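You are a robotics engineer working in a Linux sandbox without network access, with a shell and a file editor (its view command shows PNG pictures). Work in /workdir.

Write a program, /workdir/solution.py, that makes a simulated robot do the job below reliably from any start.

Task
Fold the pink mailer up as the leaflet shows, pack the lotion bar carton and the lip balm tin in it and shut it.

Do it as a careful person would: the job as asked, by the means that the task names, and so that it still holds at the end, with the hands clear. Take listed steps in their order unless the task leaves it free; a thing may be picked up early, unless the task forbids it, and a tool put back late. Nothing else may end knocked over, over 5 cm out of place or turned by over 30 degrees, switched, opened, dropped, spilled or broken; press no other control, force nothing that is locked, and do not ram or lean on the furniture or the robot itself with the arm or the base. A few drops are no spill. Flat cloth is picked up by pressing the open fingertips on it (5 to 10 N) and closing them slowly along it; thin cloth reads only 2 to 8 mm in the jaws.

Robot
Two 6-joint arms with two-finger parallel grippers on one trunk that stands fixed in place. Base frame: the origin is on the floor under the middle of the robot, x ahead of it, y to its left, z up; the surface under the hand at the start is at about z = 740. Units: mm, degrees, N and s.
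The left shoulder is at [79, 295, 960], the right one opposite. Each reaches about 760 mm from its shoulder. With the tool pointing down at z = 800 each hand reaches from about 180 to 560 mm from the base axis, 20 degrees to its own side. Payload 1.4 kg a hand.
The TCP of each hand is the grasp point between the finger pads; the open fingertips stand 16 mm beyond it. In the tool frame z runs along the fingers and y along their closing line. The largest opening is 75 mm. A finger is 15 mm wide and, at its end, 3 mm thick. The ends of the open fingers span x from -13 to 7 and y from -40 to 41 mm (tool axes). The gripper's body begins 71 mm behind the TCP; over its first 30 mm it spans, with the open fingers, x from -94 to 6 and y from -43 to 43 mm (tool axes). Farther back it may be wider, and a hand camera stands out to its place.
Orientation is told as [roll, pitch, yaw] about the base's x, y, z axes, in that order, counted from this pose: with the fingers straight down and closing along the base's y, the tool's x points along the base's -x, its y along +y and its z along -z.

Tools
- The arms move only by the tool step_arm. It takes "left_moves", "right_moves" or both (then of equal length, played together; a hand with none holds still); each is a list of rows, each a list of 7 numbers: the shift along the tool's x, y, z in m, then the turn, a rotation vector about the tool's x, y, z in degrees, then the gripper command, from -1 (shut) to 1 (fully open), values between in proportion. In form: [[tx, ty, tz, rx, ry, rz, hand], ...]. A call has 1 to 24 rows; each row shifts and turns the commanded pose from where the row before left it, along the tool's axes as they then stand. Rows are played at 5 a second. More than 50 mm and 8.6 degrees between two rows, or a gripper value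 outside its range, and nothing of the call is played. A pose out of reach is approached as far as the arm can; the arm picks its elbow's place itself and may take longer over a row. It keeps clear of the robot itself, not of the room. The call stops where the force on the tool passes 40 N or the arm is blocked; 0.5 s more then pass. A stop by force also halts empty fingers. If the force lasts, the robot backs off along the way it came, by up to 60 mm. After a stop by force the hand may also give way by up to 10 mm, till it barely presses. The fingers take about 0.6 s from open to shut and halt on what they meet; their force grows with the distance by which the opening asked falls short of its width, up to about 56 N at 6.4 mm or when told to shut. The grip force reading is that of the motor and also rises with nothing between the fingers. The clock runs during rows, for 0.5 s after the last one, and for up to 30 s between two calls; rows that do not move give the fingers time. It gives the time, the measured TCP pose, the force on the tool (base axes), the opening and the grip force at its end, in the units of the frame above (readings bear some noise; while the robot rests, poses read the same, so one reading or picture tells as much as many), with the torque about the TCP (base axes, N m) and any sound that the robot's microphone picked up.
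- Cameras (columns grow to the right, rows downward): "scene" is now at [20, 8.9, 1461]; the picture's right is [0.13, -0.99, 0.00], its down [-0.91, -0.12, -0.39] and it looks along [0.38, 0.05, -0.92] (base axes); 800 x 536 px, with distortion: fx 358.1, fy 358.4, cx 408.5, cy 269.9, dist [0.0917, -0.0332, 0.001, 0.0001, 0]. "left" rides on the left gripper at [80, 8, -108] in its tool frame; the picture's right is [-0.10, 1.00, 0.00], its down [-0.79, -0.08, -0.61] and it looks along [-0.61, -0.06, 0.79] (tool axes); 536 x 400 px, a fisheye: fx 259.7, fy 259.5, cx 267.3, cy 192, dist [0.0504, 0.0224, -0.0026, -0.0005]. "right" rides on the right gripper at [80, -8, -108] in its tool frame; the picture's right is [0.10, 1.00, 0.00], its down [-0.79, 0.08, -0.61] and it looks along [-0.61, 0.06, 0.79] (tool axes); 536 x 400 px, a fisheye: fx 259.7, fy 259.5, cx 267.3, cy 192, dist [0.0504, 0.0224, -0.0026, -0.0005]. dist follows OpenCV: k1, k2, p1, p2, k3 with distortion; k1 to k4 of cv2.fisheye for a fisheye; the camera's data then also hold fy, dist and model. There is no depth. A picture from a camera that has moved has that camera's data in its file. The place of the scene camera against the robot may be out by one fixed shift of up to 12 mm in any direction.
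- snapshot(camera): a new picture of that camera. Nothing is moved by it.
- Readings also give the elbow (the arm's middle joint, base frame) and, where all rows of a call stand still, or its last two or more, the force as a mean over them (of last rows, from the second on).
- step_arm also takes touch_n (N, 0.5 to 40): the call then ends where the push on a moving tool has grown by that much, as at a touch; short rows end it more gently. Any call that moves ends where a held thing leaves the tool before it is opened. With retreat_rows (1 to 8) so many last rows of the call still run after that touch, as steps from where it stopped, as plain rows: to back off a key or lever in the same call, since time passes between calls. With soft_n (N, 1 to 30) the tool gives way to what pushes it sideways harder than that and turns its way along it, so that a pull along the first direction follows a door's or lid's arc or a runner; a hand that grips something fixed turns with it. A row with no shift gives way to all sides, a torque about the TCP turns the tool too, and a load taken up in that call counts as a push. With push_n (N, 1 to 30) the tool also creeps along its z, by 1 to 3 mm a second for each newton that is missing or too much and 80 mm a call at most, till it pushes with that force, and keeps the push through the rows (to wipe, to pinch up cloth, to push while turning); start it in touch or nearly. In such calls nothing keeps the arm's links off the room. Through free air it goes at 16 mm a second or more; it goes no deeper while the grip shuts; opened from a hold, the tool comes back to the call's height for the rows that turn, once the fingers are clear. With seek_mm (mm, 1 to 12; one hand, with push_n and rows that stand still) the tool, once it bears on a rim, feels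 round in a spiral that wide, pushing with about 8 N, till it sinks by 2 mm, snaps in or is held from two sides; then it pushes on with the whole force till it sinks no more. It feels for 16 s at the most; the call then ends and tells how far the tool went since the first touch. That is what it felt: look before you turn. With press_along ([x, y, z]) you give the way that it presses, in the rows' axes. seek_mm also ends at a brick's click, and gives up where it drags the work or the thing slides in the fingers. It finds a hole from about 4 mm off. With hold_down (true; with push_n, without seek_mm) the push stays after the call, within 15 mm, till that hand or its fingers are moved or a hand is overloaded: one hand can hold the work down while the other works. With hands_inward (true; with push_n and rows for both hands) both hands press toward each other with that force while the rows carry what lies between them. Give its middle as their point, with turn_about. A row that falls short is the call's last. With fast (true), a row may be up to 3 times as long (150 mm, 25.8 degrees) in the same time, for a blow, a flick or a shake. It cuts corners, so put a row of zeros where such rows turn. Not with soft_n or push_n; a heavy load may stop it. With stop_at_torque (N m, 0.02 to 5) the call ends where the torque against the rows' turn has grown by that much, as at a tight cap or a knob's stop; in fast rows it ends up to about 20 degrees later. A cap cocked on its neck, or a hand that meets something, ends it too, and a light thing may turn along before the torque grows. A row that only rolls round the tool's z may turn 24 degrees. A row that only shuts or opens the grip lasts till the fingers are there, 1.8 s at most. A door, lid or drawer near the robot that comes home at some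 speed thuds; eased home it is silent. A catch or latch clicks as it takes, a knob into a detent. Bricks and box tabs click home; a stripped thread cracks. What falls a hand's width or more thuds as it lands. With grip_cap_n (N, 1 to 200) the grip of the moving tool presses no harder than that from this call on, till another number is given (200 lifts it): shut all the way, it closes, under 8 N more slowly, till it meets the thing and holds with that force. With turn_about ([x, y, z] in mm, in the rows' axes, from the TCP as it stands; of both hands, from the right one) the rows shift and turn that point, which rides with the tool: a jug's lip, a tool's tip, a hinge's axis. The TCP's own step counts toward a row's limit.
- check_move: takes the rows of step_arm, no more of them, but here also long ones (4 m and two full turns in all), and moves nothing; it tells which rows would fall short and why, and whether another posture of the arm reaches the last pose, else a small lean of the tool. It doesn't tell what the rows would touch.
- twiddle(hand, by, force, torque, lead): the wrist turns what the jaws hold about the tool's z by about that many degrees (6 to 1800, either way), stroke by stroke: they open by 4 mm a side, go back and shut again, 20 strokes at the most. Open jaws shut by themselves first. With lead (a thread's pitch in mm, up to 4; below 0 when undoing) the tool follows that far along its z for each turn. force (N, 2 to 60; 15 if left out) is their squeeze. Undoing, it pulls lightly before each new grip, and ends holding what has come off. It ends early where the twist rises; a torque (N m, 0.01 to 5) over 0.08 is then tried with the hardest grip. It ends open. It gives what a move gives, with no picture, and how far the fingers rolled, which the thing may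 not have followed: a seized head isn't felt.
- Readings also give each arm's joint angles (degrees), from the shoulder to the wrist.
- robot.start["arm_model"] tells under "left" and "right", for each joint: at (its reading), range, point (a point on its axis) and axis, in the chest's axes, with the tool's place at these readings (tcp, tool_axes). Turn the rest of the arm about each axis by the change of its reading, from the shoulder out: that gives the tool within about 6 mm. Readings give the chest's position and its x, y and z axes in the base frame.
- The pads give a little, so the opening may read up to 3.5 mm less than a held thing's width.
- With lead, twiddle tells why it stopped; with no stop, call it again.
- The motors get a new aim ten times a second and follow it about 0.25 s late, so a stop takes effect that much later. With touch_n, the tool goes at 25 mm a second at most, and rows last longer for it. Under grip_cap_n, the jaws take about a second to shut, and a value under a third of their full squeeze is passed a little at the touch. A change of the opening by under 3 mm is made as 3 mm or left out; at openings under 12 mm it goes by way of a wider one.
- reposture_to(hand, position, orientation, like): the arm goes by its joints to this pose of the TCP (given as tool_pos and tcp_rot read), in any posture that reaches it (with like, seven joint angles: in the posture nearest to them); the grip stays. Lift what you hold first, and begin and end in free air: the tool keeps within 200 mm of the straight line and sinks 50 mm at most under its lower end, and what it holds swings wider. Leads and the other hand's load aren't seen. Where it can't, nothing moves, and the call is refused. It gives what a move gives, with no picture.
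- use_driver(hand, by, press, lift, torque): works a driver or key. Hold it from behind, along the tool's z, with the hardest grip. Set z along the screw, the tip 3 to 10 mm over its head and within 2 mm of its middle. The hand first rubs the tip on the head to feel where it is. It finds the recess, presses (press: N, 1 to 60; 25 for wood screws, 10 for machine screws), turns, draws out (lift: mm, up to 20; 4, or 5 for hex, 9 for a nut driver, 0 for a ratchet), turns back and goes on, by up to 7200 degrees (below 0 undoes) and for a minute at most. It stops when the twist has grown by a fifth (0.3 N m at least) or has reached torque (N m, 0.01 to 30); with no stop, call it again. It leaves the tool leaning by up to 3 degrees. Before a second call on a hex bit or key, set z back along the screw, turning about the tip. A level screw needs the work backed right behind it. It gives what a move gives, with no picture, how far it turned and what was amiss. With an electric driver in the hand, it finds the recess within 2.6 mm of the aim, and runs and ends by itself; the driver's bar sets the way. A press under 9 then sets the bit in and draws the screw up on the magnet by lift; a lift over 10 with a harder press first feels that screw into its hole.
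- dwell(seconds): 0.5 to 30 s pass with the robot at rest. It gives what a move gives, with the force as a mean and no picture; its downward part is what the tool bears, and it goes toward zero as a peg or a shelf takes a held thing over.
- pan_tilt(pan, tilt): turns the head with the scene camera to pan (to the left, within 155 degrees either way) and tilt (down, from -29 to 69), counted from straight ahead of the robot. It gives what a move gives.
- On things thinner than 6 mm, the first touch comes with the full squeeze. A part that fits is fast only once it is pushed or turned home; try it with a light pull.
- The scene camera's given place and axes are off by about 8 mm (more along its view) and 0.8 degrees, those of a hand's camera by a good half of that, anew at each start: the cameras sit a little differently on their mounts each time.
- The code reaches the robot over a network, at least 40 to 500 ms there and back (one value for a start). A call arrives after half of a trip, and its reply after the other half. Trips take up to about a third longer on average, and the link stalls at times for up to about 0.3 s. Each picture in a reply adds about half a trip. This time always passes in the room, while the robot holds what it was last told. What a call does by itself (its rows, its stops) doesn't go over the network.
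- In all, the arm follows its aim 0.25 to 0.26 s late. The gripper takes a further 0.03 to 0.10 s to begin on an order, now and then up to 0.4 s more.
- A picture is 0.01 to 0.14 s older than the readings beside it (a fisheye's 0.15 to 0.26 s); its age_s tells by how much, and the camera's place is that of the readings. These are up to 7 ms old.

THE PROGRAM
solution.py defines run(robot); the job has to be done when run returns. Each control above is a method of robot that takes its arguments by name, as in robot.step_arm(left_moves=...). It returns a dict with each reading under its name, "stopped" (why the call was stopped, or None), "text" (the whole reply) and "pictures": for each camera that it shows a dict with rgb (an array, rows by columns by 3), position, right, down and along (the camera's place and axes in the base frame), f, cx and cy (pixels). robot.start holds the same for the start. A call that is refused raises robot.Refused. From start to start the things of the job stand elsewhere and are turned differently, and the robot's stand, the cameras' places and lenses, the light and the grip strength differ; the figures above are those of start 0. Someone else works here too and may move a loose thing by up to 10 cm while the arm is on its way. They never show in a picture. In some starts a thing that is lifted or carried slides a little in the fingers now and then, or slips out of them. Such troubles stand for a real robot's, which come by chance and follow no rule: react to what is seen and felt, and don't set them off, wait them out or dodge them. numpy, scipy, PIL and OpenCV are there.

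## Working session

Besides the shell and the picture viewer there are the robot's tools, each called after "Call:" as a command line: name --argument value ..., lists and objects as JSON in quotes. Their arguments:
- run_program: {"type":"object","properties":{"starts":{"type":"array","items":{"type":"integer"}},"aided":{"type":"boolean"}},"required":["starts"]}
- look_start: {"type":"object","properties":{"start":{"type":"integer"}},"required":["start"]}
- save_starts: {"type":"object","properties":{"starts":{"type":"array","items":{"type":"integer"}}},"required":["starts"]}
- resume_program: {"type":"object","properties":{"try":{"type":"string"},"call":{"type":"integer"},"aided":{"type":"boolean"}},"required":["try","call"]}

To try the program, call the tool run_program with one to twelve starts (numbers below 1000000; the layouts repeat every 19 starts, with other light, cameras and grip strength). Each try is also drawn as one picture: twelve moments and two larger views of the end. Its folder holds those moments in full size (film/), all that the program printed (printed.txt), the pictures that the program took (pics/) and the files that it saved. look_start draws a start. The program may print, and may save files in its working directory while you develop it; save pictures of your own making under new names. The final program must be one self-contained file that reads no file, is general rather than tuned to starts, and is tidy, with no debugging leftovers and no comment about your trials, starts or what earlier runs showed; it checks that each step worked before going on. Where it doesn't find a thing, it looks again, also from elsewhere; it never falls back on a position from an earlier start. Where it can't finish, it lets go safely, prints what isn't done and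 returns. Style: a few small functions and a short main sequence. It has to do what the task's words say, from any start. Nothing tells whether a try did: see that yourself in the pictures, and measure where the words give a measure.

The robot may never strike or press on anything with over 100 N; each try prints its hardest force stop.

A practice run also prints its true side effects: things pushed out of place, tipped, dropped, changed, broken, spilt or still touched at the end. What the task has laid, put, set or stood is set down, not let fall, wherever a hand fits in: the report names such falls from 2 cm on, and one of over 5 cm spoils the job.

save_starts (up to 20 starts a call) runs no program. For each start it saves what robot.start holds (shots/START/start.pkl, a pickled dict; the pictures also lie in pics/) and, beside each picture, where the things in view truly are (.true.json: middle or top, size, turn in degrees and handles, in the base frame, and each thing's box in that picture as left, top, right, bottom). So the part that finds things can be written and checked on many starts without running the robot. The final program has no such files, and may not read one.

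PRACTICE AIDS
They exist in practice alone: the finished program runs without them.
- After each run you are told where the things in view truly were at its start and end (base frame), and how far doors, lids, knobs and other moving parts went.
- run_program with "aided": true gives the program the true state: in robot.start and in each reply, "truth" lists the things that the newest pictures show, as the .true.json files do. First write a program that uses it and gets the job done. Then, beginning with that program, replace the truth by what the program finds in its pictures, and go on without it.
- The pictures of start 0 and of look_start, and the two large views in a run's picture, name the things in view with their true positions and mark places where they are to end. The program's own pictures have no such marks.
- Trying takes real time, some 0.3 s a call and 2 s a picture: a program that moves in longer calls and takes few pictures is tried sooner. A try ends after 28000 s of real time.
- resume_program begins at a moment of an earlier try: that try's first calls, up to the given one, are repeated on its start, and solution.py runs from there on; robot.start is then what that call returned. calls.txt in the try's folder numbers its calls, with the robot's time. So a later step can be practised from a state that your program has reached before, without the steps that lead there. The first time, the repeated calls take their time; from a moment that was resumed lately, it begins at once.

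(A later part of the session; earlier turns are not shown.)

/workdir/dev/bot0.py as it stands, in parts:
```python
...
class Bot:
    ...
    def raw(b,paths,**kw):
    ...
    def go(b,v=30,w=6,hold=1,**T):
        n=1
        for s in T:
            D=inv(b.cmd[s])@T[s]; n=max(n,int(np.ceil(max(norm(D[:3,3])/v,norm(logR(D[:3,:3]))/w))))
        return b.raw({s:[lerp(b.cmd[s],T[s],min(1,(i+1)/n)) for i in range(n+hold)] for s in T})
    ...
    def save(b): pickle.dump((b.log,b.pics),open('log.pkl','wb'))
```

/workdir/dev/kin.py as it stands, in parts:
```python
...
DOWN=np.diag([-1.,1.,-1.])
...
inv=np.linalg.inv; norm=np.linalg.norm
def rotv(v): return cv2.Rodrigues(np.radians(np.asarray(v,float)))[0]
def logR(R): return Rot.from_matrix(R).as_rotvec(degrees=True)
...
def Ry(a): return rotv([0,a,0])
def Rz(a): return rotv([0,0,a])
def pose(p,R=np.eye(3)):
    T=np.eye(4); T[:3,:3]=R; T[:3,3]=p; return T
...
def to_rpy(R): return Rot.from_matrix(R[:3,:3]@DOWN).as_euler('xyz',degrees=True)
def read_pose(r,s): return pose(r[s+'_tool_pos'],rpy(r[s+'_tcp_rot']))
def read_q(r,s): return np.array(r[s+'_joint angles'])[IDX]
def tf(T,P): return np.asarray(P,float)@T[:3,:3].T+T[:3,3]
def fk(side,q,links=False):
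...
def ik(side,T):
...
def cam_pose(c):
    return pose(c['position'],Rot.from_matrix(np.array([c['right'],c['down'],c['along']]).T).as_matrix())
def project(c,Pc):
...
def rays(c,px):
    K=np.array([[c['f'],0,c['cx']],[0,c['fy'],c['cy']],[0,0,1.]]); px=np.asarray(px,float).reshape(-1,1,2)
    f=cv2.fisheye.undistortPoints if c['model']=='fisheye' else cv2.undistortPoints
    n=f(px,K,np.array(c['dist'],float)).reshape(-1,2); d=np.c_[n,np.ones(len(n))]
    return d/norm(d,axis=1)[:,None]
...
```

View /tmp/a.png

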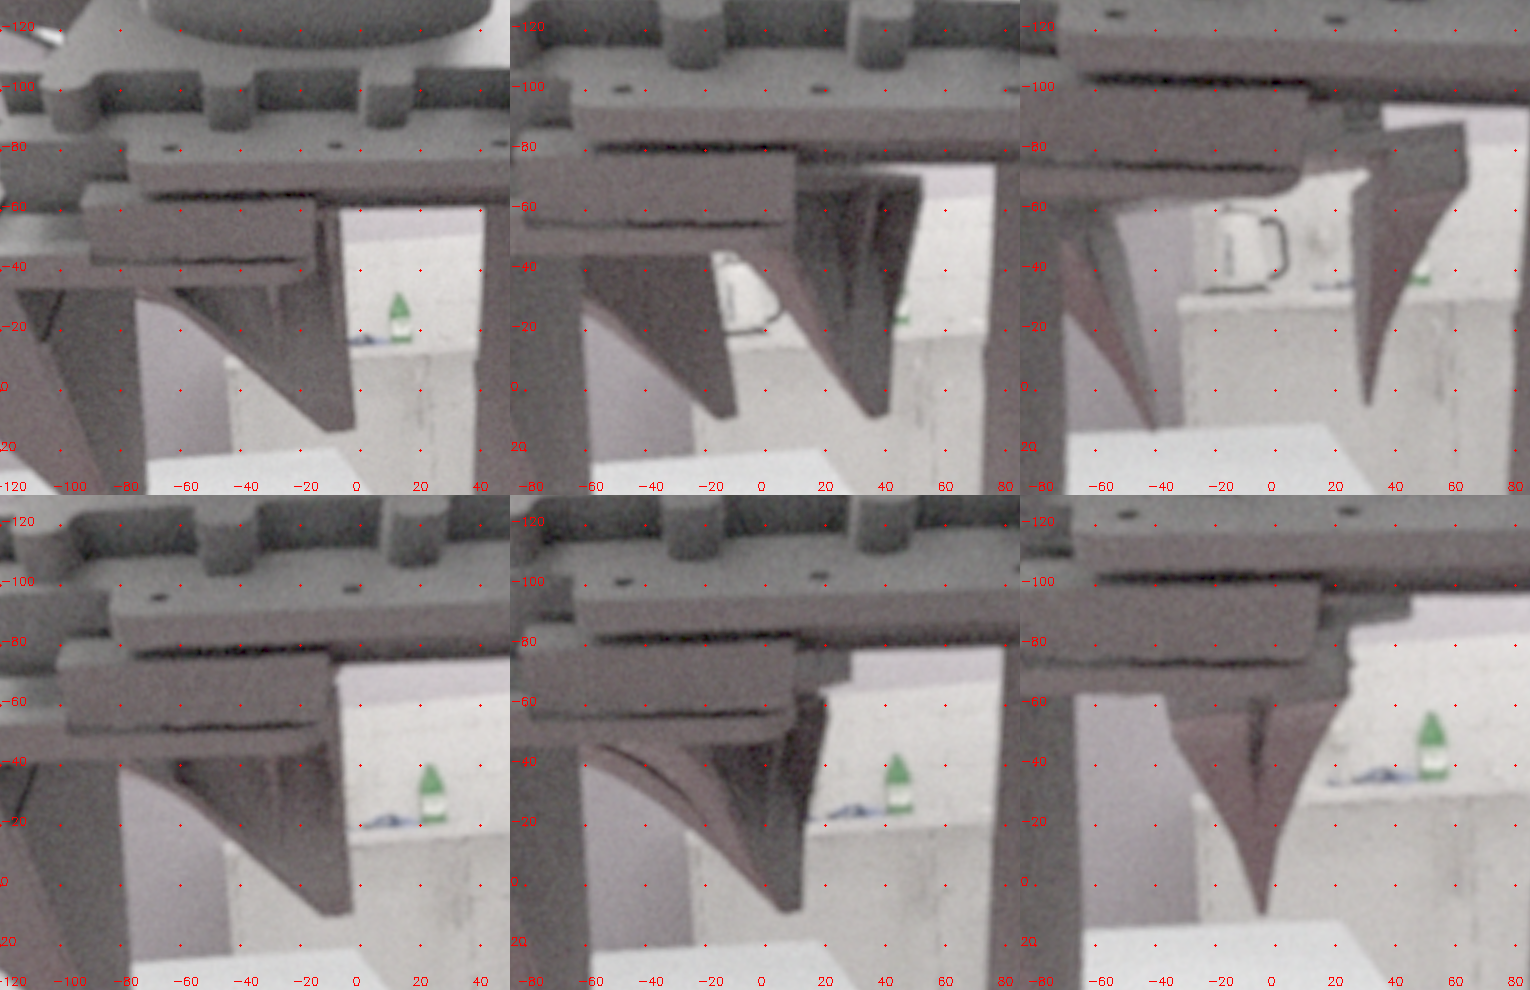

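```bash
cd /workdir/dev; cat > vis0.py <<'E'
from kin import *
from scipy.optimize import least_squares
from scipy.ndimage import map_coordinates
HALF=[[(268,0),(268,53),(266.5,60.7),(262.1,67.1),(255.7,71.5),(248,73),(214,73)],
 [(206.5,79),(186.5,130.5),(157,130.5),(147,124),(138,116.5),(126.5,104),(118.5,92),(115,82)],
 [(111,87),(109,109),(94.5,133.5),(60,133.5)],[(53.5,137),(53.5,148)],[(49.5,152),(46.5,215.5),(12,215.5)],
 [(-12,215.5),(-46.5,215.5),(-49.5,152)],[(-53.5,148),(-53.5,137)],[(-60,133.5),(-94.5,133.5),(-109,109),(-111,87)],[(-112,84),(-112,13)]]
def outline(step=5):
    P=[];N=[]
    for l in HALF:
        l=np.array(l,float)
        for a,b in zip(l,l[1:]):
            L=norm(b-a); n=max(1,int(L/step)); d=(b-a)/L
            for t in (np.arange(n)+.5)/n:
                for s in (1,-1): P.append([*(a+t*(b-a))*[1,s],2]); N.append([d[1],-d[0]*s,0])
    return np.array(P),np.array(N)
OP,ON=outline()
def samp(im,px): return map_coordinates(im,[px[...,1],px[...,0]],order=1,cval=np.nan)
def dT(x): return pose(x[:3],rotv(x[3:6]))
def chan(c):
    a=cv2.GaussianBlur(c['rgb'].astype(np.float32),(0,0),.8)
    return (a[...,0]-a[...,1])/(a[...,0]+25),a.max(-1)
def edges(c,T,rng_):
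    pk,br=chan(c)
    Pc=tf(T,OP); p=project(c,Pc); n=project(c,tf(T,OP+ON))-p
    t=project(c,tf(T,OP+np.cross([0,0,1],ON)))-p; m=np.stack([t[:,1],-t[:,0]],1); m*=np.sign((m*n).sum(1))[:,None]; m/=norm(m,axis=1)[:,None]
    k=np.arange(-rng_-3,rng_+3.1,.5); X=p[:,None]+m[:,None]*k[:,None]
    v=samp(pk,X); b=samp(br,X)
    g=v[:,3:-9]-v[:,9:-3]; ok=np.minimum(b[:,:-12],b[:,12:])>.45*np.nanmedian(b)
    g=np.nan_to_num(g*ok); i=g.argmax(1); r=np.arange(len(p))
    w=np.maximum(g-.5*g.max(1)[:,None],0)*(abs(np.arange(g.shape[1])-i[:,None])<6)
    off=(w*k[6:-6]).sum(1)/(w.sum(1)+1e-9); good=g.max(1)>.04
    return OP[good],(p+m*off[:,None])[good],m[good]
def fit(c,T):
    for rg,sc in ((35,8),(25,5),(15,3),(8,1.5),(4,.7),(3,.5)):
        P,q,m=edges(c,T,rg)
        f=lambda x:np.r_[((project(c,tf(dT(x)@T,P))-q)*m).sum(1),x*.05]
        s=least_squares(f,np.zeros(6),loss='cauchy',f_scale=sc); T=dT(s.x)@T
    return T,len(P),np.median(abs(s.fun[:-6])),(P,q,m)
E
python3 - <<'E'
import pickle
from vis0 import *
log,pics=pickle.load(open('../runs/003_start3/log.pkl','rb'))
M=pose([383.3,39.7,740],Rz(2.6)); out=[]
for c in pics:
    C=cam_pose(c); T,n,e,obs=fit(c,inv(C)@M); Ct=M@inv(T)
    if c['cam']=='scene': print('scene',n,round(e,2),Ct[:3,3]-C[:3,3],logR(Ct[:3,:3]@C[:3,:3].T)); continue
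    R=read_pose(c['r'],c['cam']); Tt=Ct@inv(C)@R
    q=read_q(c['r'],c['cam']); out.append((c,obs,e))
    print(c['cam'][0],n,round(e,2),np.round(Tt[:3,3]-R[:3,3],1),np.round(logR(Tt[:3,:3]@R[:3,:3].T),1),np.round((inv(R)@Tt)[:3,3],1),np.round(logR(R[:3,:3].T@Tt[:3,:3]),1),np.round(ik(c['cam'],Tt)-q,1))
pickle.dump(out,open('obs3.pkl','wb'))
E
```

```text
scene 262 0.21 [  5.06 -12.14  -3.95] [-0.27  0.68 -1.49]
l 196 0.21 [-3.9 -3.3 10.9] [ 1.8 -3.9 -2. ] [ -1.7   1.4 -11.8] [-4.3  0.4  2. ] [ 2.7 -1.9  1.6 -0.9  4.2 -0.3]
l 114 0.19 [-0.7 -4.7  6.8] [ 3.1 -3.  -2.8] [-1.2 -3.8 -7.3] [-4.  -1.9  2.6] [ 2.  -3.5  5.5 -3.5  4.1 -0.9]
l 145 0.17 [-6.4 -2.5  9.8] [ 2.7 -3.4 -1.5] [ -1.6   1.5 -11.8] [-2.1 -3.7  1.8] [ 2.8 -1.5  1.7 -0.9  4.5 -0.4]
l 155 0.15 [-3.7 -3.1  8.5] [ 2.2 -4.1 -1.5] [-4.5 -1.3 -8.5] [-3.8  0.8  2.9] [ 2.8 -1.7  1.5 -1.2  4.6 -0.6]
scene 203 0.26 [  7.58 -10.46  -2.65] [-0.37  0.88 -1.58]
l 130 0.18 [-6.7 -4.4  6.7] [ 2.8 -3.1 -2.2] [ 4.9 -1.2 -9.2] [ 0.2 -3.8  2.8] [ 2.1 -3.   4.  -2.9  3.7 -1.4]
l 136 0.21 [-4.  -6.4 10.4] [ 2.5 -3.5 -1.9] [ -4.2  -1.1 -12.1] [-4.2  0.5  2.1] [ 2.2 -1.5  2.  -1.5  4.2 -0.5]
l 143 0.29 [-2.  -2.6  0.2] [ 2.7 -3.8 -3.6] [ 2.9 -1.6  0.1] [-1.4 -4.8  3.1] [ 2.2 -2.   2.6 -2.5  4.3 -0.8]
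l 146 0.26 [-2.9  1.7 -1.9] [ 3.4 -3.5 -2.5] [2.5 2.7 1.3] [-3.4 -2.6  3.4] [ 1.8 -2.3  2.6 -2.5  4.2 -1. ]
scene 225 0.21 [  5.8  -10.86  -3.75] [-0.33  0.73 -1.58]
l 121 0.19 [-7.2 -4.   7. ] [ 2.8 -3.7 -0.2] [-0.8 -5.4 -9.3] [-3.5 -2.1  2.2] [ 2.4 -1.3  2.  -1.7  5.1 -0.6]
l 99 0.15 [-7.3 -3.6  8.8] [ 2.3 -3.7 -1.1] [ -3.7  -2.7 -11.1] [-3.8  0.3  2.4] [ 2.3 -1.6  2.4 -2.   4.4 -0.9]
l 170 0.27 [-0.2  0.2 -0.9] [ 2.4 -4.2 -2.9] [0.3 0.2 0.8] [-4.4 -0.1  3.4] [ 1.9 -2.   2.4 -2.4  4.2 -1.1]
l 138 0.2 [-1.7  2.1 -0.6] [ 3.1 -3.8 -2. ] [ 2.1  1.7 -0.4] [-3.5 -1.7  3.5] [ 1.8 -2.   2.2 -1.9  4.2 -1.3]
scene 213 0.2 [  5.26 -12.49  -4.14] [-0.22  0.69 -1.57]
l 143 0.22 [-0.6 -1.6  6. ] [ 2.7 -3.4 -2.6] [-0.7 -0.3 -6.2] [-0.5 -4.6  2.2] [ 2.4 -1.6  1.4 -1.3  4.2 -0.5]
l 139 0.18 [-3.8 -2.6  3.9] [ 3.3 -3.7 -1.2] [ 3.6 -1.6 -4.6] [-0.6 -4.4  2.7] [ 2.3 -1.3  1.3 -0.9  5.  -0.7]
l 169 0.26 [-4.5 -7.4 10.4] [ 2.2 -3.3 -2.4] [ -2.9   1.2 -13.2] [-4.3  0.3  1.7] [ 2.4 -0.7  0.8 -0.3  4.  -0. ]
l 166 0.33 [-0.7 -6.4  8.3] [ 2.3 -3.6 -3.1] [ -3.1  -1.  -10. ] [-4.8 -1.1  2. ] [ 2.4 -1.7  2.1 -2.   4.2 -0.4]
scene 207 0.22 [10.28 -6.03 -0.37] [-0.65  1.13 -1.69]
l 122 0.2 [-3.7 -7.4  9.7] [ 2.6 -3.1 -2.7] [ -1.8  -1.7 -12.5] [-3.4 -3.   1.9] [ 2.5 -1.7  2.3 -1.8  3.9 -0.6]
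l 122 0.21 [-5.4 -2.   5.3] [ 2.6 -3.7 -0.8] [-3.2 -4.3 -5.7] [-3.2  0.7  3.1] [ 2.2 -1.6  2.2 -1.6  4.3 -1.3]
l 173 0.18 [-4.8 -8.5  6.6] [ 2.4 -3.9 -2. ] [ -0.4  -4.8 -10.7] [-0.7 -4.8  1.4] [ 2.7  0.4 -0.6  0.7  4.5  0.8]
l 141 0.31 [-6.4 -8.6 12.8] [ 2.6 -3.3 -2.1] [ -3.4   0.9 -16.3] [-4.4  0.4  1.9] [ 2.6 -1.5  1.8 -1.1  4.2 -0.4]
scene 148 0.23 [ 13.41 -11.51   1.29] [-0.28  1.37 -1.59]
l 139 0.15 [-8.9 -6.5  4.9] [ 3.1 -3.6 -1. ] [ 6.3 -3.3 -9.7] [ 0.2 -4.2  2.4] [ 2.7 -0.4  0.7 -0.3  5.  -0.4]
l 138 0.22 [ 1.3 -7.9  6.3] [ 1.9 -3.4 -3.2] [-4.8 -0.9 -8.9] [-4.5 -1.8  1.5] [ 2.2 -0.7  0.5 -0.9  3.9 -0.1]
r 148 0.24 [  3.1 -13.6 -12.4] [-3.1  3.2 -0.2] [14.8 -2.  11.2] [-3.   3.2  0.1] [-1.6  3.1 -2.5  3.8 -0.8 -1.2]
r 97 0.13 [  6.9 -12.9 -10.3] [-1.9  3.7  0.2] [-4.  -8.5 15.3] [ 2.3  2.9 -1.9] [-1.9  4.3 -5.7  4.6 -1.  -2.3]
r 103 0.2 [  1.4 -16.9 -17.9] [-3.5  3.4 -0.2] [22.6 -1.9  9.5] [-2.4  4.2  0.5] [nan nan nan nan nan nan]
r 77 0.22 [ 10.5 -15.3 -14.8] [-3.8  3.9 -0.7] [ 8.9  2.8 21.8] [-3.3  3.1 -3.1] [-2.2  5.5 -8.   6.6 -1.2 -1.7]
scene 149 0.17 [ 9.1  -3.16  0.49] [-0.96  1.01 -1.52]
r 161 0.25 [  4.  -10.2 -16.9] [-3.1  3.5  0.4] [12.4 -4.6 15.1] [-1.6  4.3 -1.1] [-1.3  4.1 -4.2  4.4 -1.1 -1.6]
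r 92 0.2 [  3.7 -10.2 -11.3] [-3.2  3.7  0.4] [  4.4 -14.3   4.6] [0.9 4.6 1.6] [nan nan nan nan nan nan]
r 152 0.23 [  8.9 -15.4 -12. ] [-3.2  3.7 -0.4] [  5.2 -13.2  16.1] [ 0.1  4.7 -1.1] [-2.3  4.3 -5.   4.8 -0.9 -2. ]
r 122 0.2 [  0.2  -8.3 -16.8] [-2.5  3.6  0.2] [14.   4.1 11.8] [-3.4  2.8  0.2] [-0.8  4.5 -5.8  5.9 -0.8 -0.9]
scene 234 0.24 [ 7.67 -9.57 -2.02] [-0.43  0.91 -1.56]
r 173 0.2 [ -0.8  -6.9 -15.4] [-2.3  3.8  0.3] [13.1  0.4 10.6] [-2.9  3.3  0.7] [-0.8  3.8 -4.   4.8 -0.7 -0.9]
r 167 0.19 [ 12.8 -13.  -15.7] [-3.7  3.2 -0.1] [  4.3 -14.4  18.7] [ 1.8  4.1 -1.9] [-2.6  3.8 -3.9  3.8 -1.6 -2.3]
r 131 0.17 [  6.4  -9.7 -12.1] [-2.2  3.9  0.2] [ -9.8 -11.    8. ] [3.6 2.5 1.1] [-1.4  6.3 -9.9  8.3 -0.7 -1.4]
r 149 0.26 [ -1.1 -11.3  -8.1] [-2.2  3.7 -0.7] [11.4  0.6  7.9] [-3.8  2.   1. ] [-1.2  3.8 -4.3  4.9 -0.6 -0.6]
scene 220 0.23 [  6.18 -12.97  -3.36] [-0.23  0.77 -1.43]
r 155 0.23 [  7.6 -13.5 -14.8] [-3.6  3.5 -0.2] [  8.5 -15.2  12.6] [0.4 5.  0. ] [-1.8  4.5 -5.5  5.9 -1.  -1.4]
r 125 0.19 [  5.9 -10.9 -14.3] [-2.2  4.2  0.4] [ -2.1 -13.6  13. ] [ 2.6  4.  -0.4] [-1.8  4.7 -6.1  6.  -1.4 -1.8]
r 209 0.21 [  8.3  -9.4 -16.1] [-2.5  3.7  0.2] [  7.  -14.1  12.9] [ 0.6  4.4 -0. ] [-2.3  4.4 -3.3  3.4 -1.9 -1.8]
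r 173 0.19 [ 4.2 -5.9 -9.5] [-1.2  3.9  0.2] [-2.6 -8.5  7.9] [1.4 3.8 0.8] [-1.1  4.8 -5.9  5.4 -0.7 -1.1]
scene 257 0.22 [  5.31 -10.22  -3.39] [-0.4   0.71 -1.53]
r 176 0.21 [  4.  -10.3 -10.7] [-2.2  3.8 -0.2] [  6.8 -11.1   8.2] [-1.   4.2  0.9] [-1.7  4.  -4.   4.5 -0.9 -1.3]
r 167 0.19 [ 3.7 -6.6 -9.6] [-1.8  3.9  0.2] [ 2.7 -9.4  7.3] [-0.2  4.2  0.8] [-1.2  4.3 -5.4  5.7 -0.6 -1.2]
r 152 0.18 [  8.2 -14.6 -18.1] [-3.5  3.1  0.1] [16.5  1.6 18.2] [-3.1  3.1 -1.7] [-2.2  3.3 -1.9  2.6 -1.5 -2.2]
r 131 0.12 [ 11.4 -16.7 -14.9] [-3.7  3.   0. ] [-11.8 -14.2  17. ] [ 4.4  1.5 -1.2] [-2.1  5.8 -8.5  7.1 -0.7 -2.1]
scene 110 0.15 [16.1   0.94  9.34] [-1.4   1.66 -1.46]
r 152 0.2 [  6.9  -8.6 -16.1] [-2.6  3.8  0.4] [  7.6 -10.6  14.6] [ 0.7  4.4 -1.1] [-2.   4.  -3.7  3.9 -1.8 -1.7]
r 90 0.18 [ 11.8 -14.2 -14.3] [-2.3  3.8  0.4] [ 6.8 -7.3 21.1] [-0.3  3.4 -2.8] [-2.3  3.8 -4.8  3.6 -2.  -2.5]
```

```bash
cd /workdir/dev; cat > cal0.py <<'E'
import pickle
from vis0 import *
log,pics=pickle.load(open('../runs/003_start3/log.pkl','rb'))
out=pickle.load(open('obs3.pkl','rb'))
M=pose([383.3,39.7,740],Rz(2.6))
def grav(s,q):
    T,L=fk(s,q,True); Y=Rz(-SG[s]*q[0]); x=(L@Y.T)[:,0]; g=(Y@tf(T,[-44,0,-90]))[0]
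    return np.array([1.4*.5*(x[1]-x[0])+1.0*((x[1]+x[2])/2-x[0])+.8*((x[2]+x[3])/2-x[0])+.7*(g-x[0]),1.0*(x[2]-x[1])/2+.8*((x[2]+x[3])/2-x[1])+.7*(g-x[1]),.4*(x[3]-x[2])+.7*(g-x[2])])*.00981
for s in SG:
    D=[]
    for c,o,e in out:
        if c['cam']!=s: continue
        R=read_pose(c['r'],s); q=(ik(s,R)+read_q(c['r'],s))/2
        l=[l for l in log if l['r']['time']==c['r']['time']][0]
        D.append((c,o,q,inv(R)@cam_pose(c),grav(s,q),np.tanh((ik(s,l['cmd'][s])-q)*5),inv(fk(s,q))@R))
    X=D[0][3]
    def model(x,d):
        c,o,q,_,g,dr,cor=d
        qq=q+x[:6]+np.r_[0,x[18:21]*g,0,0]+x[21:27]*dr+x[27:33]*(q-[30,40,80,40,90,0])/100
        B=pose([60,-300*SG[s],960]); return B@dT(x[6:12])@inv(B)@fk(s,qq)@cor@X@dT(x[12:18])
    for name,use in (('off+cam',[*range(5),*range(12,18)]),('+base',[*range(1,5),*range(6,18)]),('off+cam+grav',[*range(5),*range(12,21)]),('+base+grav',[*range(1,5),*range(6,21)]),('+back',[*range(1,5),*range(6,27)]),('+gain',[*range(1,5),*range(6,21),*range(27,33)]),('all',[*range(1,5),*range(6,33)])):
        def full(y): x=np.zeros(33); x[use]=y; return x
        f=lambda y:np.concatenate([((project(d[0],tf(inv(model(full(y),d))@M,d[1][0]))-d[1][1])*d[1][2]).sum(1) for d in D]+[y*.1])
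        r=least_squares(f,np.zeros(len(use))); r=least_squares(f,r.x,loss='cauchy',f_scale=.5); x=full(r.x)
        E=[]
        for d in D:
            C=model(x,d); P,q,m=d[1]; T=inv(C)@M
            z=least_squares(lambda x:((project(d[0],tf(dT(x)@T,P))-q)*m).sum(1),np.zeros(6),loss='cauchy',f_scale=.5).x
            E.append((C@inv(dT(z))@inv(X))[:3,3]-(C@inv(X))[:3,3])
        print(s,name,round(np.median(abs(r.fun)),3),np.std(E,0),r.x)
E
python3 cal0.py
```

```text
left off+cam 0.635 [1.02 1.4  1.01] [ 1.68 -0.26  0.9  -1.73  3.81  0.08  1.53 -7.53 -0.59 -0.38  1.16]
left +base 0.524 [0.97 1.04 0.63] [ 0.97  0.8  -2.15  3.67 -3.05 -0.96 -0.14 -0.11 -1.03 -1.58  2.24  3.5  -7.82 -0.33 -0.72  1.01]
left off+cam+grav 0.55 [1.04 1.23 1.03] [ 1.69 -1.21  1.26 -2.32  3.78  0.53  1.76 -6.13 -0.44 -0.5   1.26  0.04  0.08  0.21]
left +base+grav 0.486 [0.77 0.94 0.55] [-1.14  1.37 -1.85  3.65 -2.86 -3.1  -3.68  0.21 -0.71 -1.47  2.71  3.11 -6.6  -0.23 -0.85  1.1   0.07 -0.04  0.43]
left +back 0.315 [0.45 1.08 0.49] [-0.07  0.72 -1.69  3.51 -4.46 -2.03 -2.8   0.13 -1.04 -1.45  3.02  3.19 -6.76 -0.25 -0.88  1.03  0.05 -0.05  0.51 -0.18 -0.05  0.01 -0.01 -0.09 -0.08]
left +gain 0.392 [0.63 1.04 0.51] [ 0.37  0.34 -1.59  3.59 -4.57 -0.96 -1.93 -0.1  -1.42 -1.66  2.78  1.91 -5.04 -0.35 -0.78  0.93  0.04  0.06  0.14 -0.9  -0.21 -0.27 -0.93 -1.05 -0.16]
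left all 0.291 [0.4  1.06 0.47] [ 0.32  0.99 -1.81  3.53 -4.3  -1.65 -1.49 -0.07 -1.37 -1.52  2.72  2.36 -5.72 -0.3  -0.81  0.99  0.05 -0.07  0.58 -0.16 -0.04  0.01 -0.01 -0.07 -0.08 -0.06 -0.3  -0.33
 -0.25 -0.66 -0.05]
right off+cam 1.736 [2.37 3.25 2.54] [-1.82  2.97 -3.1   4.15 -0.87  1.98  4.7   4.67  1.03  0.79 -0.88]
right +base 0.738 [1.2  1.46 0.71] [ 1.39 -0.35  4.33 -1.23 18.13 -4.24 -7.47  0.01 -1.13 -0.13  4.1   1.66  3.99 -0.1  -0.11  0.28]
right off+cam+grav 1.057 [1.27 2.88 1.97] [-1.61  2.84 -1.61  4.6  -0.27 -1.11 -2.22  9.29  0.33  1.49 -0.4  -0.01 -0.47  2.23]
right +base+grav 0.625 [1.05 1.26 0.83] [ 1.85  0.02  4.32 -0.99 15.89 -6.07 -5.95  0.31 -1.06 -0.14  3.97  0.18  5.68 -0.06 -0.04  0.27  0.01 -0.24  0.86]
right +back 0.374 [0.85 1.07 0.64] [-0.48  0.01  4.51 -1.09 16.93 -2.69 -9.51 -0.27 -0.54 -0.27  3.29  1.72  5.38 -0.02  0.06  0.1   0.07 -0.04  0.41 -0.22 -0.1  -0.02 -0.06 -0.06 -0.04]
right +gain 0.56 [0.87 1.29 1.04] [ 1.58 -4.16  5.45 -0.96 13.22 -8.55 -3.72  0.1  -0.96  0.12  3.44 -1.84  7.35 -0.29  0.05  0.33  0.1   0.29 -0.04 -1.48 -0.06  1.32 -0.75 -1.1  -0.07]
right all 0.371 [0.78 1.13 0.69] [ 0.42 -0.45  4.48 -1.01 16.76 -3.59 -6.5  -0.25 -0.56 -0.14  3.45 -0.27  7.14 -0.12  0.04  0.15 -0.01  0.04  0.35 -0.21 -0.09 -0.02 -0.04 -0.05 -0.05 -0.35  0.53 -0.37
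 -0.77 -0.78  0.09]
```

```bash
cd /workdir/dev; cat > fr0.py <<'E'
import pickle
from vis0 import *
log,pics=pickle.load(open('../runs/003_start3/log.pkl','rb'))
def grav(s,q):
    T,L=fk(s,q,True); Y=Rz(-SG[s]*q[0]); x=(L@Y.T)[:,0]; G=Y@tf(T,[-44,0,-90]); g=G[0]
    return np.array([0,1.4*.5*(x[1]-x[0])+1.0*((x[1]+x[2])/2-x[0])+.8*((x[2]+x[3])/2-x[0])+.7*(g-x[0]),1.0*(x[2]-x[1])/2+.8*((x[2]+x[3])/2-x[1])+.7*(g-x[1]),.4*(x[3]-x[2])+.7*(g-x[2]),-.7*76*np.sin(np.radians(q[4]-90)),0])*.00981
for s in SG:
    D=[]
    for a,l in zip(log,log[1:]):
        if s in l['paths'] and len(l['paths'][s])==2 and s in a['paths']:
            r=l['r']; q=ik(s,read_pose(r,s)); qc=ik(s,l['cmd'][s]); P=a['paths'][s]
            dq=ik(s,P[-1])-ik(s,P[-3]); J=jac(s,q)*180/np.pi; J[:3]/=1000; J[3:]*=np.pi/180
            D.append([q-qc,dq,grav(s,q),J.T@np.r_[r[s+'_mean force'],r[s+'_moment']],ik(s,read_pose(a['r'],s))-qc])
    D=np.array(D); D=D[np.isfinite(D).all((1,2))]
    for j in range(6):
        e,dq,g,t,e0=D[:,:,j].T; k=abs(dq)>.8
        A=np.c_[1+0*g,g-g.mean(),-np.sign(dq),-np.sign(dq)*abs(g)][k]
        c=np.linalg.lstsq(A,e[k],rcond=None)[0]
        print(s,j,k.sum(),c,'res %.2f'%np.std(A@c-e[k]),'gmean %.1f'%g.mean(),'kp',np.polyfit(np.radians(e),t,1),'first call',np.linalg.lstsq(A,e0[k],rcond=None)[0])
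E
python3 fr0.py
```

```text
left 0 14 [0.   0.   0.15 0.  ] res 0.11 gmean 0.0 kp [-1.24 -0.02] first call [0.02 0.   0.15 0.  ]
left 1 12 [0.09 0.02 0.45 0.08] res 0.13 gmean 10.0 kp [-0.05  0.03] first call [0.17 0.03 0.18 0.11]
left 2 16 [ 0.33  0.22  1.08 -0.12] res 0.34 gmean 4.7 kp [54.06 -0.22] first call [ 0.26  0.3   0.92 -0.06]
left 3 19 [-0.02  0.14  0.38  0.81] res 0.28 gmean 0.2 kp [-10.98   0.03] first call [ 0.02 -0.08  0.59  0.6 ]
left 4 17 [-0.2   0.42  0.64  1.16] res 0.15 gmean -0.1 kp [2.17 0.02] first call [-0.17  0.32  0.79  1.21]
left 5 21 [-0.06  0.    0.61  0.  ] res 0.14 gmean 0.0 kp [ 3.54 -0.  ] first call [-0.03  0.    0.87  0.  ]
right 0 15 [-0.06  0.    0.15  0.  ] res 0.10 gmean 0.0 kp [20.32  0.08] first call [-0.06  0.    0.15  0.  ]
right 1 15 [ 0.3   0.05 -0.04  0.14] res 0.27 gmean 10.8 kp [-15.71   0.18] first call [ 0.31  0.02 -0.32  0.17]
right 2 16 [-0.1   0.05  3.08 -0.45] res 0.48 gmean 5.1 kp [63.22  0.32] first call [-0.03  0.7  -0.08  0.19]
right 3 17 [ 0.34 -0.57  0.71 -0.07] res 0.32 gmean 0.4 kp [-52.06   0.34] first call [ 0.19 -0.99  0.7   0.52]
right 4 20 [-0.34  0.98  0.57  0.26] res 0.13 gmean -0.1 kp [ 0.16 -0.02] first call [-0.32  1.34  0.66  0.57]
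right 5 19 [-0.08  0.    0.51  0.  ] res 0.13 gmean 0.0 kp [ 5.36 -0.02] first call [-0.05  0.    0.76  0.  ]
```

```bash
cd /workdir; cat > solution.py <<'E'
import sys; sys.path.insert(0,'/workdir/dev')
from bot0 import *
def run(robot):
    sys.stdout=open('out.txt','w')
    b=Bot(robot); s='left'
    def rep(tag):
        q=ik(s,read_pose(b.r,s)); print(tag,b.r['time'],q-ik(s,b.cmd[s]),b.r.get(s+'_mean force'),b.r[s+'_moment'],b.r[s+'_tool_pos'])
    for T in (pose([330,200,850],DOWN),pose([480,50,830],Ry(-20)@DOWN)):
        b.r=robot.reposture_to(hand=s,position=T[:3,3].tolist(),orientation=to_rpy(T).tolist()); b.cmd[s]=T; rep('rep')
        b.raw({s:[T]*3}); rep('hold')
        q0=ik(s,T); cur=0
        for d,n in ((4,8),(0,8),(-4,8),(0,8),(4,2),(0,2),(-4,2),(0,2)):
            b.raw({s:[fk(s,q0+x*np.array([1,1,-1,1,1,1])) for x in np.linspace(cur,d,n+1)[1:]]}); cur=d; rep((d,n))
            b.raw({s:[b.cmd[s]]*4}); rep('   hold')
        b.r=robot.dwell(seconds=10); rep('dwell')
    b.g[s]=-1
    b.go(left=pose([370,330,830],DOWN)); b.go(left=pose([370,330,785],DOWN))
    for z in range(775,705,-7):
        b.go(left=pose([370,330,z],DOWN),v=3,hold=3); rep(z)
        if b.r['stopped']: break
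    b.go(left=pose([370,330,830],DOWN),hold=3); rep('up')
    b.save(); sys.stdout.flush()
E
```

```text
(no output)
```

Call:
run_program --starts '[3]' --aided true

```text
start 3: the program ran to its end; ended at 101 s after 51 calls; force stops 0; side effects: none; picture: runs/005_start3/film.png
truly, at the start (base frame, mm): pink mailer middle [383.0, 40.0, 741.0], turned -87.0 degrees; lotion bar carton middle [511.0, 355.0, 749.0], turned -98.0 degrees; pink mailer inside top [387.0, 40.0, 743.0], turned -87.0 degrees; lip balm tin middle [510.0, -287.0, 748.0], turned -111.0 degrees; pink mailer right inner wall middle [392.0, -146.0, 741.0], turned to -0.0 degrees (shut 90.0, open 0.0); pink mailer left inner wall middle [375.0, 225.0, 741.0], turned to -0.0 degrees (shut 90.0, open 0.0); pink mailer right wall top middle [390.0, -113.0, 741.0], turned to -0.0 degrees (shut 90.0, open 0.0); pink mailer left wall top middle [376.0, 192.0, 741.0], turned to -0.0 degrees (shut 90.0, open 0.0); pink mailer right front ear middle [308.0, -72.0, 741.0], turned to -0.0 degrees (shut 90.0, open 0.0); pink mailer right outer wall middle [389.0, -79.0, 741.0], turned to -0.0 degrees (shut 90.0, open 0.0)
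truly, at the end (base frame, mm): pink mailer middle [383.0, 40.0, 741.0], turned -87.0 degrees; lotion bar carton middle [511.0, 355.0, 749.0], turned -98.0 degrees; pink mailer inside top [387.0, 40.0, 743.0], turned -87.0 degrees; lip balm tin middle [510.0, -287.0, 748.0], turned -111.0 degrees; pink mailer left inner wall middle [375.0, 225.0, 741.0], turned to -0.0 degrees (shut 90.0, open 0.0); pink mailer left wall top middle [376.0, 192.0, 741.0], turned to -0.0 degrees (shut 90.0, open 0.0); pink mailer left outer wall middle [378.0, 159.0, 741.0], turned to -0.0 degrees (shut 90.0, open 0.0); pink mailer left front ear middle [298.0, 143.0, 741.0], turned to -0.0 degrees (shut 90.0, open 0.0); pink mailer left back ear middle [459.0, 151.0, 741.0], turned to 0.0 degrees (shut 90.0, open 0.0); pink mailer left lid wing middle [541.0, 146.0, 741.0], turned to 0.0 degrees (shut 90.0, open 0.0); pink mailer front wall middle [302.0, 36.0, 741.0], turned to -0.0 degrees (shut 90.0, open 0.0); pink mailer back wall middle [465.0, 43.0, 741.0], turned to -0.0 degrees (shut 90.0, open 0.0); pink mailer lid middle [546.0, 47.0, 741.0], turned to -0.0 degrees (shut 90.0, open 0.0); pink mailer tuck flap middle [622.0, 51.0, 741.0], turned to -0.0 degrees (shut 90.0, open 0.0); pink mailer right inner wall middle [392.0, -146.0, 741.0], turned to -0.0 degrees (shut 90.0, open 0.0); pink mailer right wall top middle [390.0, -113.0, 741.0], turned to -0.0 degrees (shut 90.0, open 0.0)
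truly, parts that move: pink mailer right inner wall turns from 90 (shut) to 0 (open) degrees: -0 at the start, -0 to -0 on the way, -0 at the end; pink mailer left inner wall turns from 90 (shut) to 0 (open) degrees: -0 at the start, -0 to -0 on the way, -0 at the end; pink mailer right wall top turns from 90 (shut) to 0 (open) degrees: -0 at the start, -0 to -0 on the way, -0 at the end; pink mailer left wall top turns from 90 (shut) to 0 (open) degrees: -0 at the start, -0 to -0 on the way, -0 at the end; pink mailer right front ear turns from 90 (shut) to 0 (open) degrees: -0 at the start, -0 to -0 on the way, -0 at the end; pink mailer right outer wall turns from 90 (shut) to 0 (open) degrees: -0 at the start, -0 to -0 on the way, -0 at the end; pink mailer left front ear turns from 90 (shut) to 0 (open) degrees: -0 at the start, -0 to -0 on the way, -0 at the end; pink mailer left outer wall turns from 90 (shut) to 0 (open) degrees: -0 at the start, -0 to -0 on the way, -0 at the end
```

```bash
cd /workdir; cat runs/005*/out.txt
```

```text
rep 1.5 [ 0.18  1.21 -0.46  1.19 -0.12 -2.23] None [-0.01, 0.04, -0.02] [325.4, 201.9, 846.8]
hold 2.7 [ 0.19  1.05 -0.45  0.48 -0.23 -0.71] [1.88, -0.79, -0.18] [0.01, 0.0, -0.04] [328.3, 199.4, 846.9]
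(4, 8) 4.9 [-0.32 -1.09  1.23 -0.7  -0.93 -0.51] None [-0.01, 0.0, -0.04] [324.2, 189.3, 847.0]
   hold 6.4 [-0.32 -1.07  1.19 -0.51 -0.79 -0.4 ] [-2.44, 1.35, 0.22] [-0.05, -0.03, -0.01] [323.8, 189.8, 847.2]
(0, 8) 8.6 [ 0.34  1.1  -0.46  0.27  0.86  0.54] None [0.07, 0.02, 0.03] [329.8, 200.5, 846.3]
   hold 10.1 [ 0.31  1.09 -0.47  0.16  0.8   0.41] [2.71, -1.28, -0.44] [0.04, 0.03, 0.0] [330.3, 200.4, 846.3]
(-4, 8) 12.3 [ 0.31  1.36 -0.8   0.59  0.91  0.72] None [0.05, 0.0, 0.0] [332.9, 211.6, 850.6]
   hold 13.8 [ 0.18  1.28 -0.62  0.33  0.63  0.49] [2.56, -1.08, -0.53] [0.06, 0.05, 0.03] [333.0, 211.6, 850.3]
(0, 8) 16.0 [-0.24 -0.84  0.98 -0.69 -0.77 -0.54] None [-0.03, 0.0, -0.01] [328.2, 199.9, 850.5]
   hold 17.4 [-0.22 -0.77  0.9  -0.53 -0.61 -0.32] [-2.52, 1.2, 0.03] [-0.02, 0.0, -0.02] [328.0, 200.2, 850.5]
(4, 2) 18.5 [-0.3  -0.88  0.96 -0.97 -1.11 -1.09] None [-0.04, 0.0, 0.01] [326.2, 188.3, 846.6]
   hold 19.9 [-0.3  -0.98  0.97 -0.41 -0.77 -0.78] [-2.54, 1.36, 0.11] [-0.04, -0.01, -0.04] [324.5, 189.8, 847.5]
(0, 2) 21.0 [ 0.42  1.12 -0.74  0.89  1.26  1.02] None [0.03, 0.0, 0.02] [329.2, 201.1, 847.5]
   hold 22.4 [ 0.39  1.07 -0.71  0.5   0.98  0.6 ] [2.42, -1.02, -0.51] [0.06, 0.0, 0.01] [330.5, 200.3, 847.4]
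(-4, 2) 23.5 [ 0.35  1.24 -0.94  1.11  1.27  1.26] None [0.06, 0.03, -0.01] [332.0, 212.3, 851.8]
   hold 24.9 [ 0.2   1.15 -0.75  0.5   0.65  0.31] [2.44, -1.16, -0.25] [0.03, 0.02, 0.08] [333.3, 211.6, 851.4]
(0, 2) 25.9 [-0.13 -1.01  1.09 -1.1  -0.95 -0.93] None [0.0, -0.01, -0.06] [329.1, 198.8, 850.7]
   hold 27.4 [-0.07 -0.9   1.01 -0.57 -0.48 -0.47] [-2.34, 1.17, 0.07] [-0.08, -0.03, -0.05] [327.6, 200.0, 850.7]
dwell 38.1 [-0.01 -0.87  0.79 -0.48 -0.45 -0.41] [-2.24, 1.09, -0.08] [-0.03, -0.02, -0.06] [328.4, 199.5, 851.3]
rep 39.4 [ 0.25 -1.06  0.85 -0.16 -1.66 -1.23] None [-0.03, -0.04, -0.03] [475.0, 45.8, 834.4]
hold 40.6 [ 0.29 -1.    0.71 -0.11 -0.9  -0.55] [-3.78, 2.08, -0.14] [-0.01, -0.01, -0.02] [476.4, 46.7, 834.7]
(4, 8) 42.8 [-0.45 -1.48  1.16 -0.75 -1.21 -0.65] None [-0.03, 0.0, -0.05] [464.8, 31.1, 821.7]
   hold 44.3 [-0.37 -1.44  1.08 -0.69 -0.83 -0.55] [-3.26, 2.58, 0.09] [-0.04, 0.0, -0.05] [465.1, 31.3, 821.8]
(0, 8) 46.5 [ 0.27  2.06 -1.02  1.16  0.88  0.84] None [0.01, 0.01, 0.03] [476.6, 51.8, 817.6]
   hold 48.0 [ 0.26  1.87 -1.01  0.92  0.78  0.75] [3.25, -2.61, -0.42] [0.04, -0.01, 0.02] [477.7, 50.9, 819.2]
(-4, 8) 50.3 [ 0.22  1.95 -1.13  1.08  0.62  0.5 ] None [0.05, 0.02, 0.03] [492.0, 71.6, 834.4]
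   hold 52.0 [ 0.21  1.53 -0.28  0.3   0.61  0.53] [3.73, -2.33, -0.43] [0.01, 0.03, -0.02] [491.6, 71.8, 834.2]
(0, 8) 54.2 [-0.29 -1.34  1.28 -0.79 -1.06 -0.51] None [-0.04, 0.01, -0.05] [479.1, 50.2, 835.1]
   hold 55.6 [-0.29 -1.3   1.18 -0.72 -0.84 -0.52] [-3.17, 2.29, -0.13] [-0.06, -0.01, -0.03] [479.6, 50.7, 835.2]
(4, 2) 56.7 [-0.12 -1.41  1.38 -1.25 -1.49 -1.14] None [-0.02, -0.05, -0.04] [463.4, 28.0, 820.3]
   hold 58.1 [ 0.03 -1.34  0.97 -0.6  -0.72 -0.44] [-3.56, 2.81, -0.09] [-0.06, 0.01, -0.07] [463.4, 28.7, 821.5]
(0, 2) 59.2 [ 0.04  2.12 -0.81  1.23  1.05  0.96] None [-0.02, 0.05, 0.05] [476.5, 54.7, 816.1]
   hold 60.6 [-0.01  1.79 -0.9   0.84  0.73  0.58] [3.22, -2.06, -0.65] [0.01, 0.02, 0.05] [478.7, 53.0, 819.3]
(-4, 2) 61.6 [ 0.05  1.5  -0.86  0.91  1.08  0.83] None [0.03, 0.02, 0.05] [493.5, 73.7, 836.9]
   hold 63.1 [ 0.02  1.53 -0.75  0.66  0.62  0.42] [3.69, -1.96, -0.1] [0.04, 0.05, 0.04] [493.3, 72.9, 836.2]
(0, 2) 64.1 [-0.15 -1.82  1.75 -1.54 -1.39 -1.08] None [0.02, -0.01, -0.04] [479.4, 47.9, 837.2]
   hold 65.5 [-0.12 -1.63  1.62 -1.14 -0.98 -0.78] [-3.06, 2.0, -0.09] [-0.02, 0.0, -0.02] [478.7, 49.2, 836.0]
dwell 76.2 [-0.11 -1.46  1.37 -1.13 -0.9  -0.69] [-3.01, 2.05, 0.03] [-0.05, 0.03, -0.05] [479.6, 48.8, 835.9]
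775 82.5 [-0.15 -0.93 -0.75  0.74  0.43  0.25] [-0.08, -0.35, 1.14] [0.0, 0.01, 0.0] [374.9, 332.3, 782.3]
768 84.3 [-0.15 -1.12 -0.68  0.77  0.42  0.25] [-0.03, -0.01, 1.07] [0.06, 0.08, 0.02] [375.1, 332.3, 776.1]
761 86.1 [-0.15 -1.06 -0.63  0.65  0.42  0.25] [-0.16, 0.24, 1.17] [0.06, 0.02, 0.03] [375.2, 332.3, 768.5]
754 88.0 [-0.18 -1.13 -0.73  0.82  0.42  0.22] [-0.12, -0.14, 0.98] [0.03, -0.02, 0.01] [375.6, 332.5, 762.2]
747 89.8 [-0.21 -1.1  -0.7   0.76  0.42  0.19] [0.33, 0.2, 2.06] [0.01, 0.03, 0.01] [375.7, 332.7, 754.9]
740 91.7 [-0.19 -2.18 -0.83  1.97  0.42  0.21] [-0.6, 0.16, 7.1] [0.03, 0.05, 0.02] [375.7, 332.6, 754.6]
733 93.5 [-0.14 -3.19 -1.    3.26  0.43  0.26] [-1.3, -0.12, 11.64] [0.01, 0.05, 0.02] [375.6, 332.3, 754.1]
726 95.3 [-0.15 -4.23 -1.18  4.57  0.43  0.25] [-2.35, -0.55, 17.52] [0.0, 0.03, 0.05] [375.6, 332.4, 753.8]
719 97.2 [-0.19 -5.12 -1.65  6.24  0.46  0.21] [-2.35, -0.73, 22.6] [0.04, 0.08, 0.0] [375.9, 332.7, 753.7]
712 99.0 [-0.2  -5.96 -2.13  7.96  0.49  0.2 ] [-2.27, -0.9, 26.77] [-0.02, 0.1, 0.05] [376.0, 332.9, 753.4]
up 101.0 [-0.15  0.81  0.69 -0.34  0.49  0.25] [-0.08, -0.17, -0.83] [-0.02, -0.01, 0.07] [364.9, 331.6, 823.6]
```

```bash
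cd /workdir/dev; cat > tips0.py <<'E'
import pickle
from vis0 import *
def tip_px(c,X,y,show=None):
    """apex of the finger whose pad lies at y"""
    p=project(c,tf(inv(X),[4,y,15])); d=p-project(c,tf(inv(X),[0,y,-5])); d/=norm(d); n=np.array([-d[1],d[0]])
    a,b=np.meshgrid(np.arange(-40,30,.25),np.arange(-30,30,.25),indexing='ij')
    G=p+a[...,None]*d+b[...,None]*n
    v=samp(cv2.GaussianBlur(c['rgb'][...,0].astype(np.float32),(0,0),.6),G)
    lo,hi=np.percentile(v,3),np.percentile(v,60)
    _,lab=cv2.connectedComponents((v<(lo+hi)/2).astype(np.uint8))
    m=lab==np.bincount(lab[0][lab[0]>0]).argmax()
    top=a[m&(m.sum(1)>=8)[:,None]].max(); k=m&(a>top-5)
    if show is not None: show.append(v*(1-.5*k))
    return p+top*d+b[k].mean()*n
if __name__=='__main__':
    O={};sh=[]
    for s in range(19):
        d=pickle.load(open(f'../shots/{s}/start.pkl','rb'))
        for side in SG:
            c=d['pictures'][side]; X=inv(read_pose(d,side))@cam_pose(c); o=[]
            for y in (-38.7,38.7):
                r=X[:3,:3]@rays(c,tip_px(c,X,y,sh))[0]; o.append(X[:3,3]+r*(15.5-X[2,3])/r[2])
            O.setdefault(side,[]).append(np.r_[np.mean(o,0)[:2],(o[1]-o[0])[:2]])
    for s in O: print(s,np.array(O[s]).T,np.median(O[s],0),np.mean(O[s],0),np.std(O[s],0))
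E
python3 tips0.py
```

```text
left [[ 3.61  1.56  6.68  7.38  8.41  6.42  6.57  6.08 11.6   3.27  8.03  4.45 13.04 14.3   6.89  8.47 10.33  9.26 10.4 ]
 [ 2.23 -6.96 -1.02  0.32  0.17  4.27  2.68  5.49  0.02 -2.28  1.26  0.58 -2.05  1.88  1.74 -1.64  0.73  1.43 -6.77]
 [-0.45 -0.04 -0.1   0.56  0.48 -0.69  0.31 -0.48  0.25 -0.29  0.66 -0.16 -0.4   1.12 -0.73  0.1  -0.06  0.98  0.49]
 [76.15 80.1  75.9  74.83 76.31 74.32 75.92 78.2  77.31 73.74 73.15 76.43 72.01 76.77 77.37 74.78 80.11 77.07 75.7 ]] [ 7.38  0.58 -0.04 76.15] [ 7.72  0.11  0.08 76.11] [3.22 3.07 0.52 2.04]
right [[ 6.73 11.44  9.11  6.17  4.34  3.94 11.91  8.59  7.65  3.8  -1.64 10.08  5.57  7.85  3.64  4.92  4.64 12.67  5.68]
 [ 2.7  -3.7  -0.07 -2.3  -1.94 -0.58  1.76  3.86 -0.39 -0.48 -4.28 -0.7  -6.41 -3.58 -3.2  -6.95 -2.34  2.23 -8.91]
 [ 0.66  0.04  0.3   0.12  0.85 -0.09 -0.35 -0.19 -0.35 -1.2   0.69  0.09 -0.12  0.23 -0.02 -1.17 -0.89  0.22 -0.56]
 [76.43 76.7  78.71 81.02 75.47 80.02 84.59 77.74 76.21 78.12 76.15 73.92 79.83 77.96 72.29 77.14 77.18 73.91 79.44]] [ 6.17 -1.94 -0.02 77.18] [ 6.69 -1.86 -0.09 77.52] [3.39 3.28 0.56 2.74]
```

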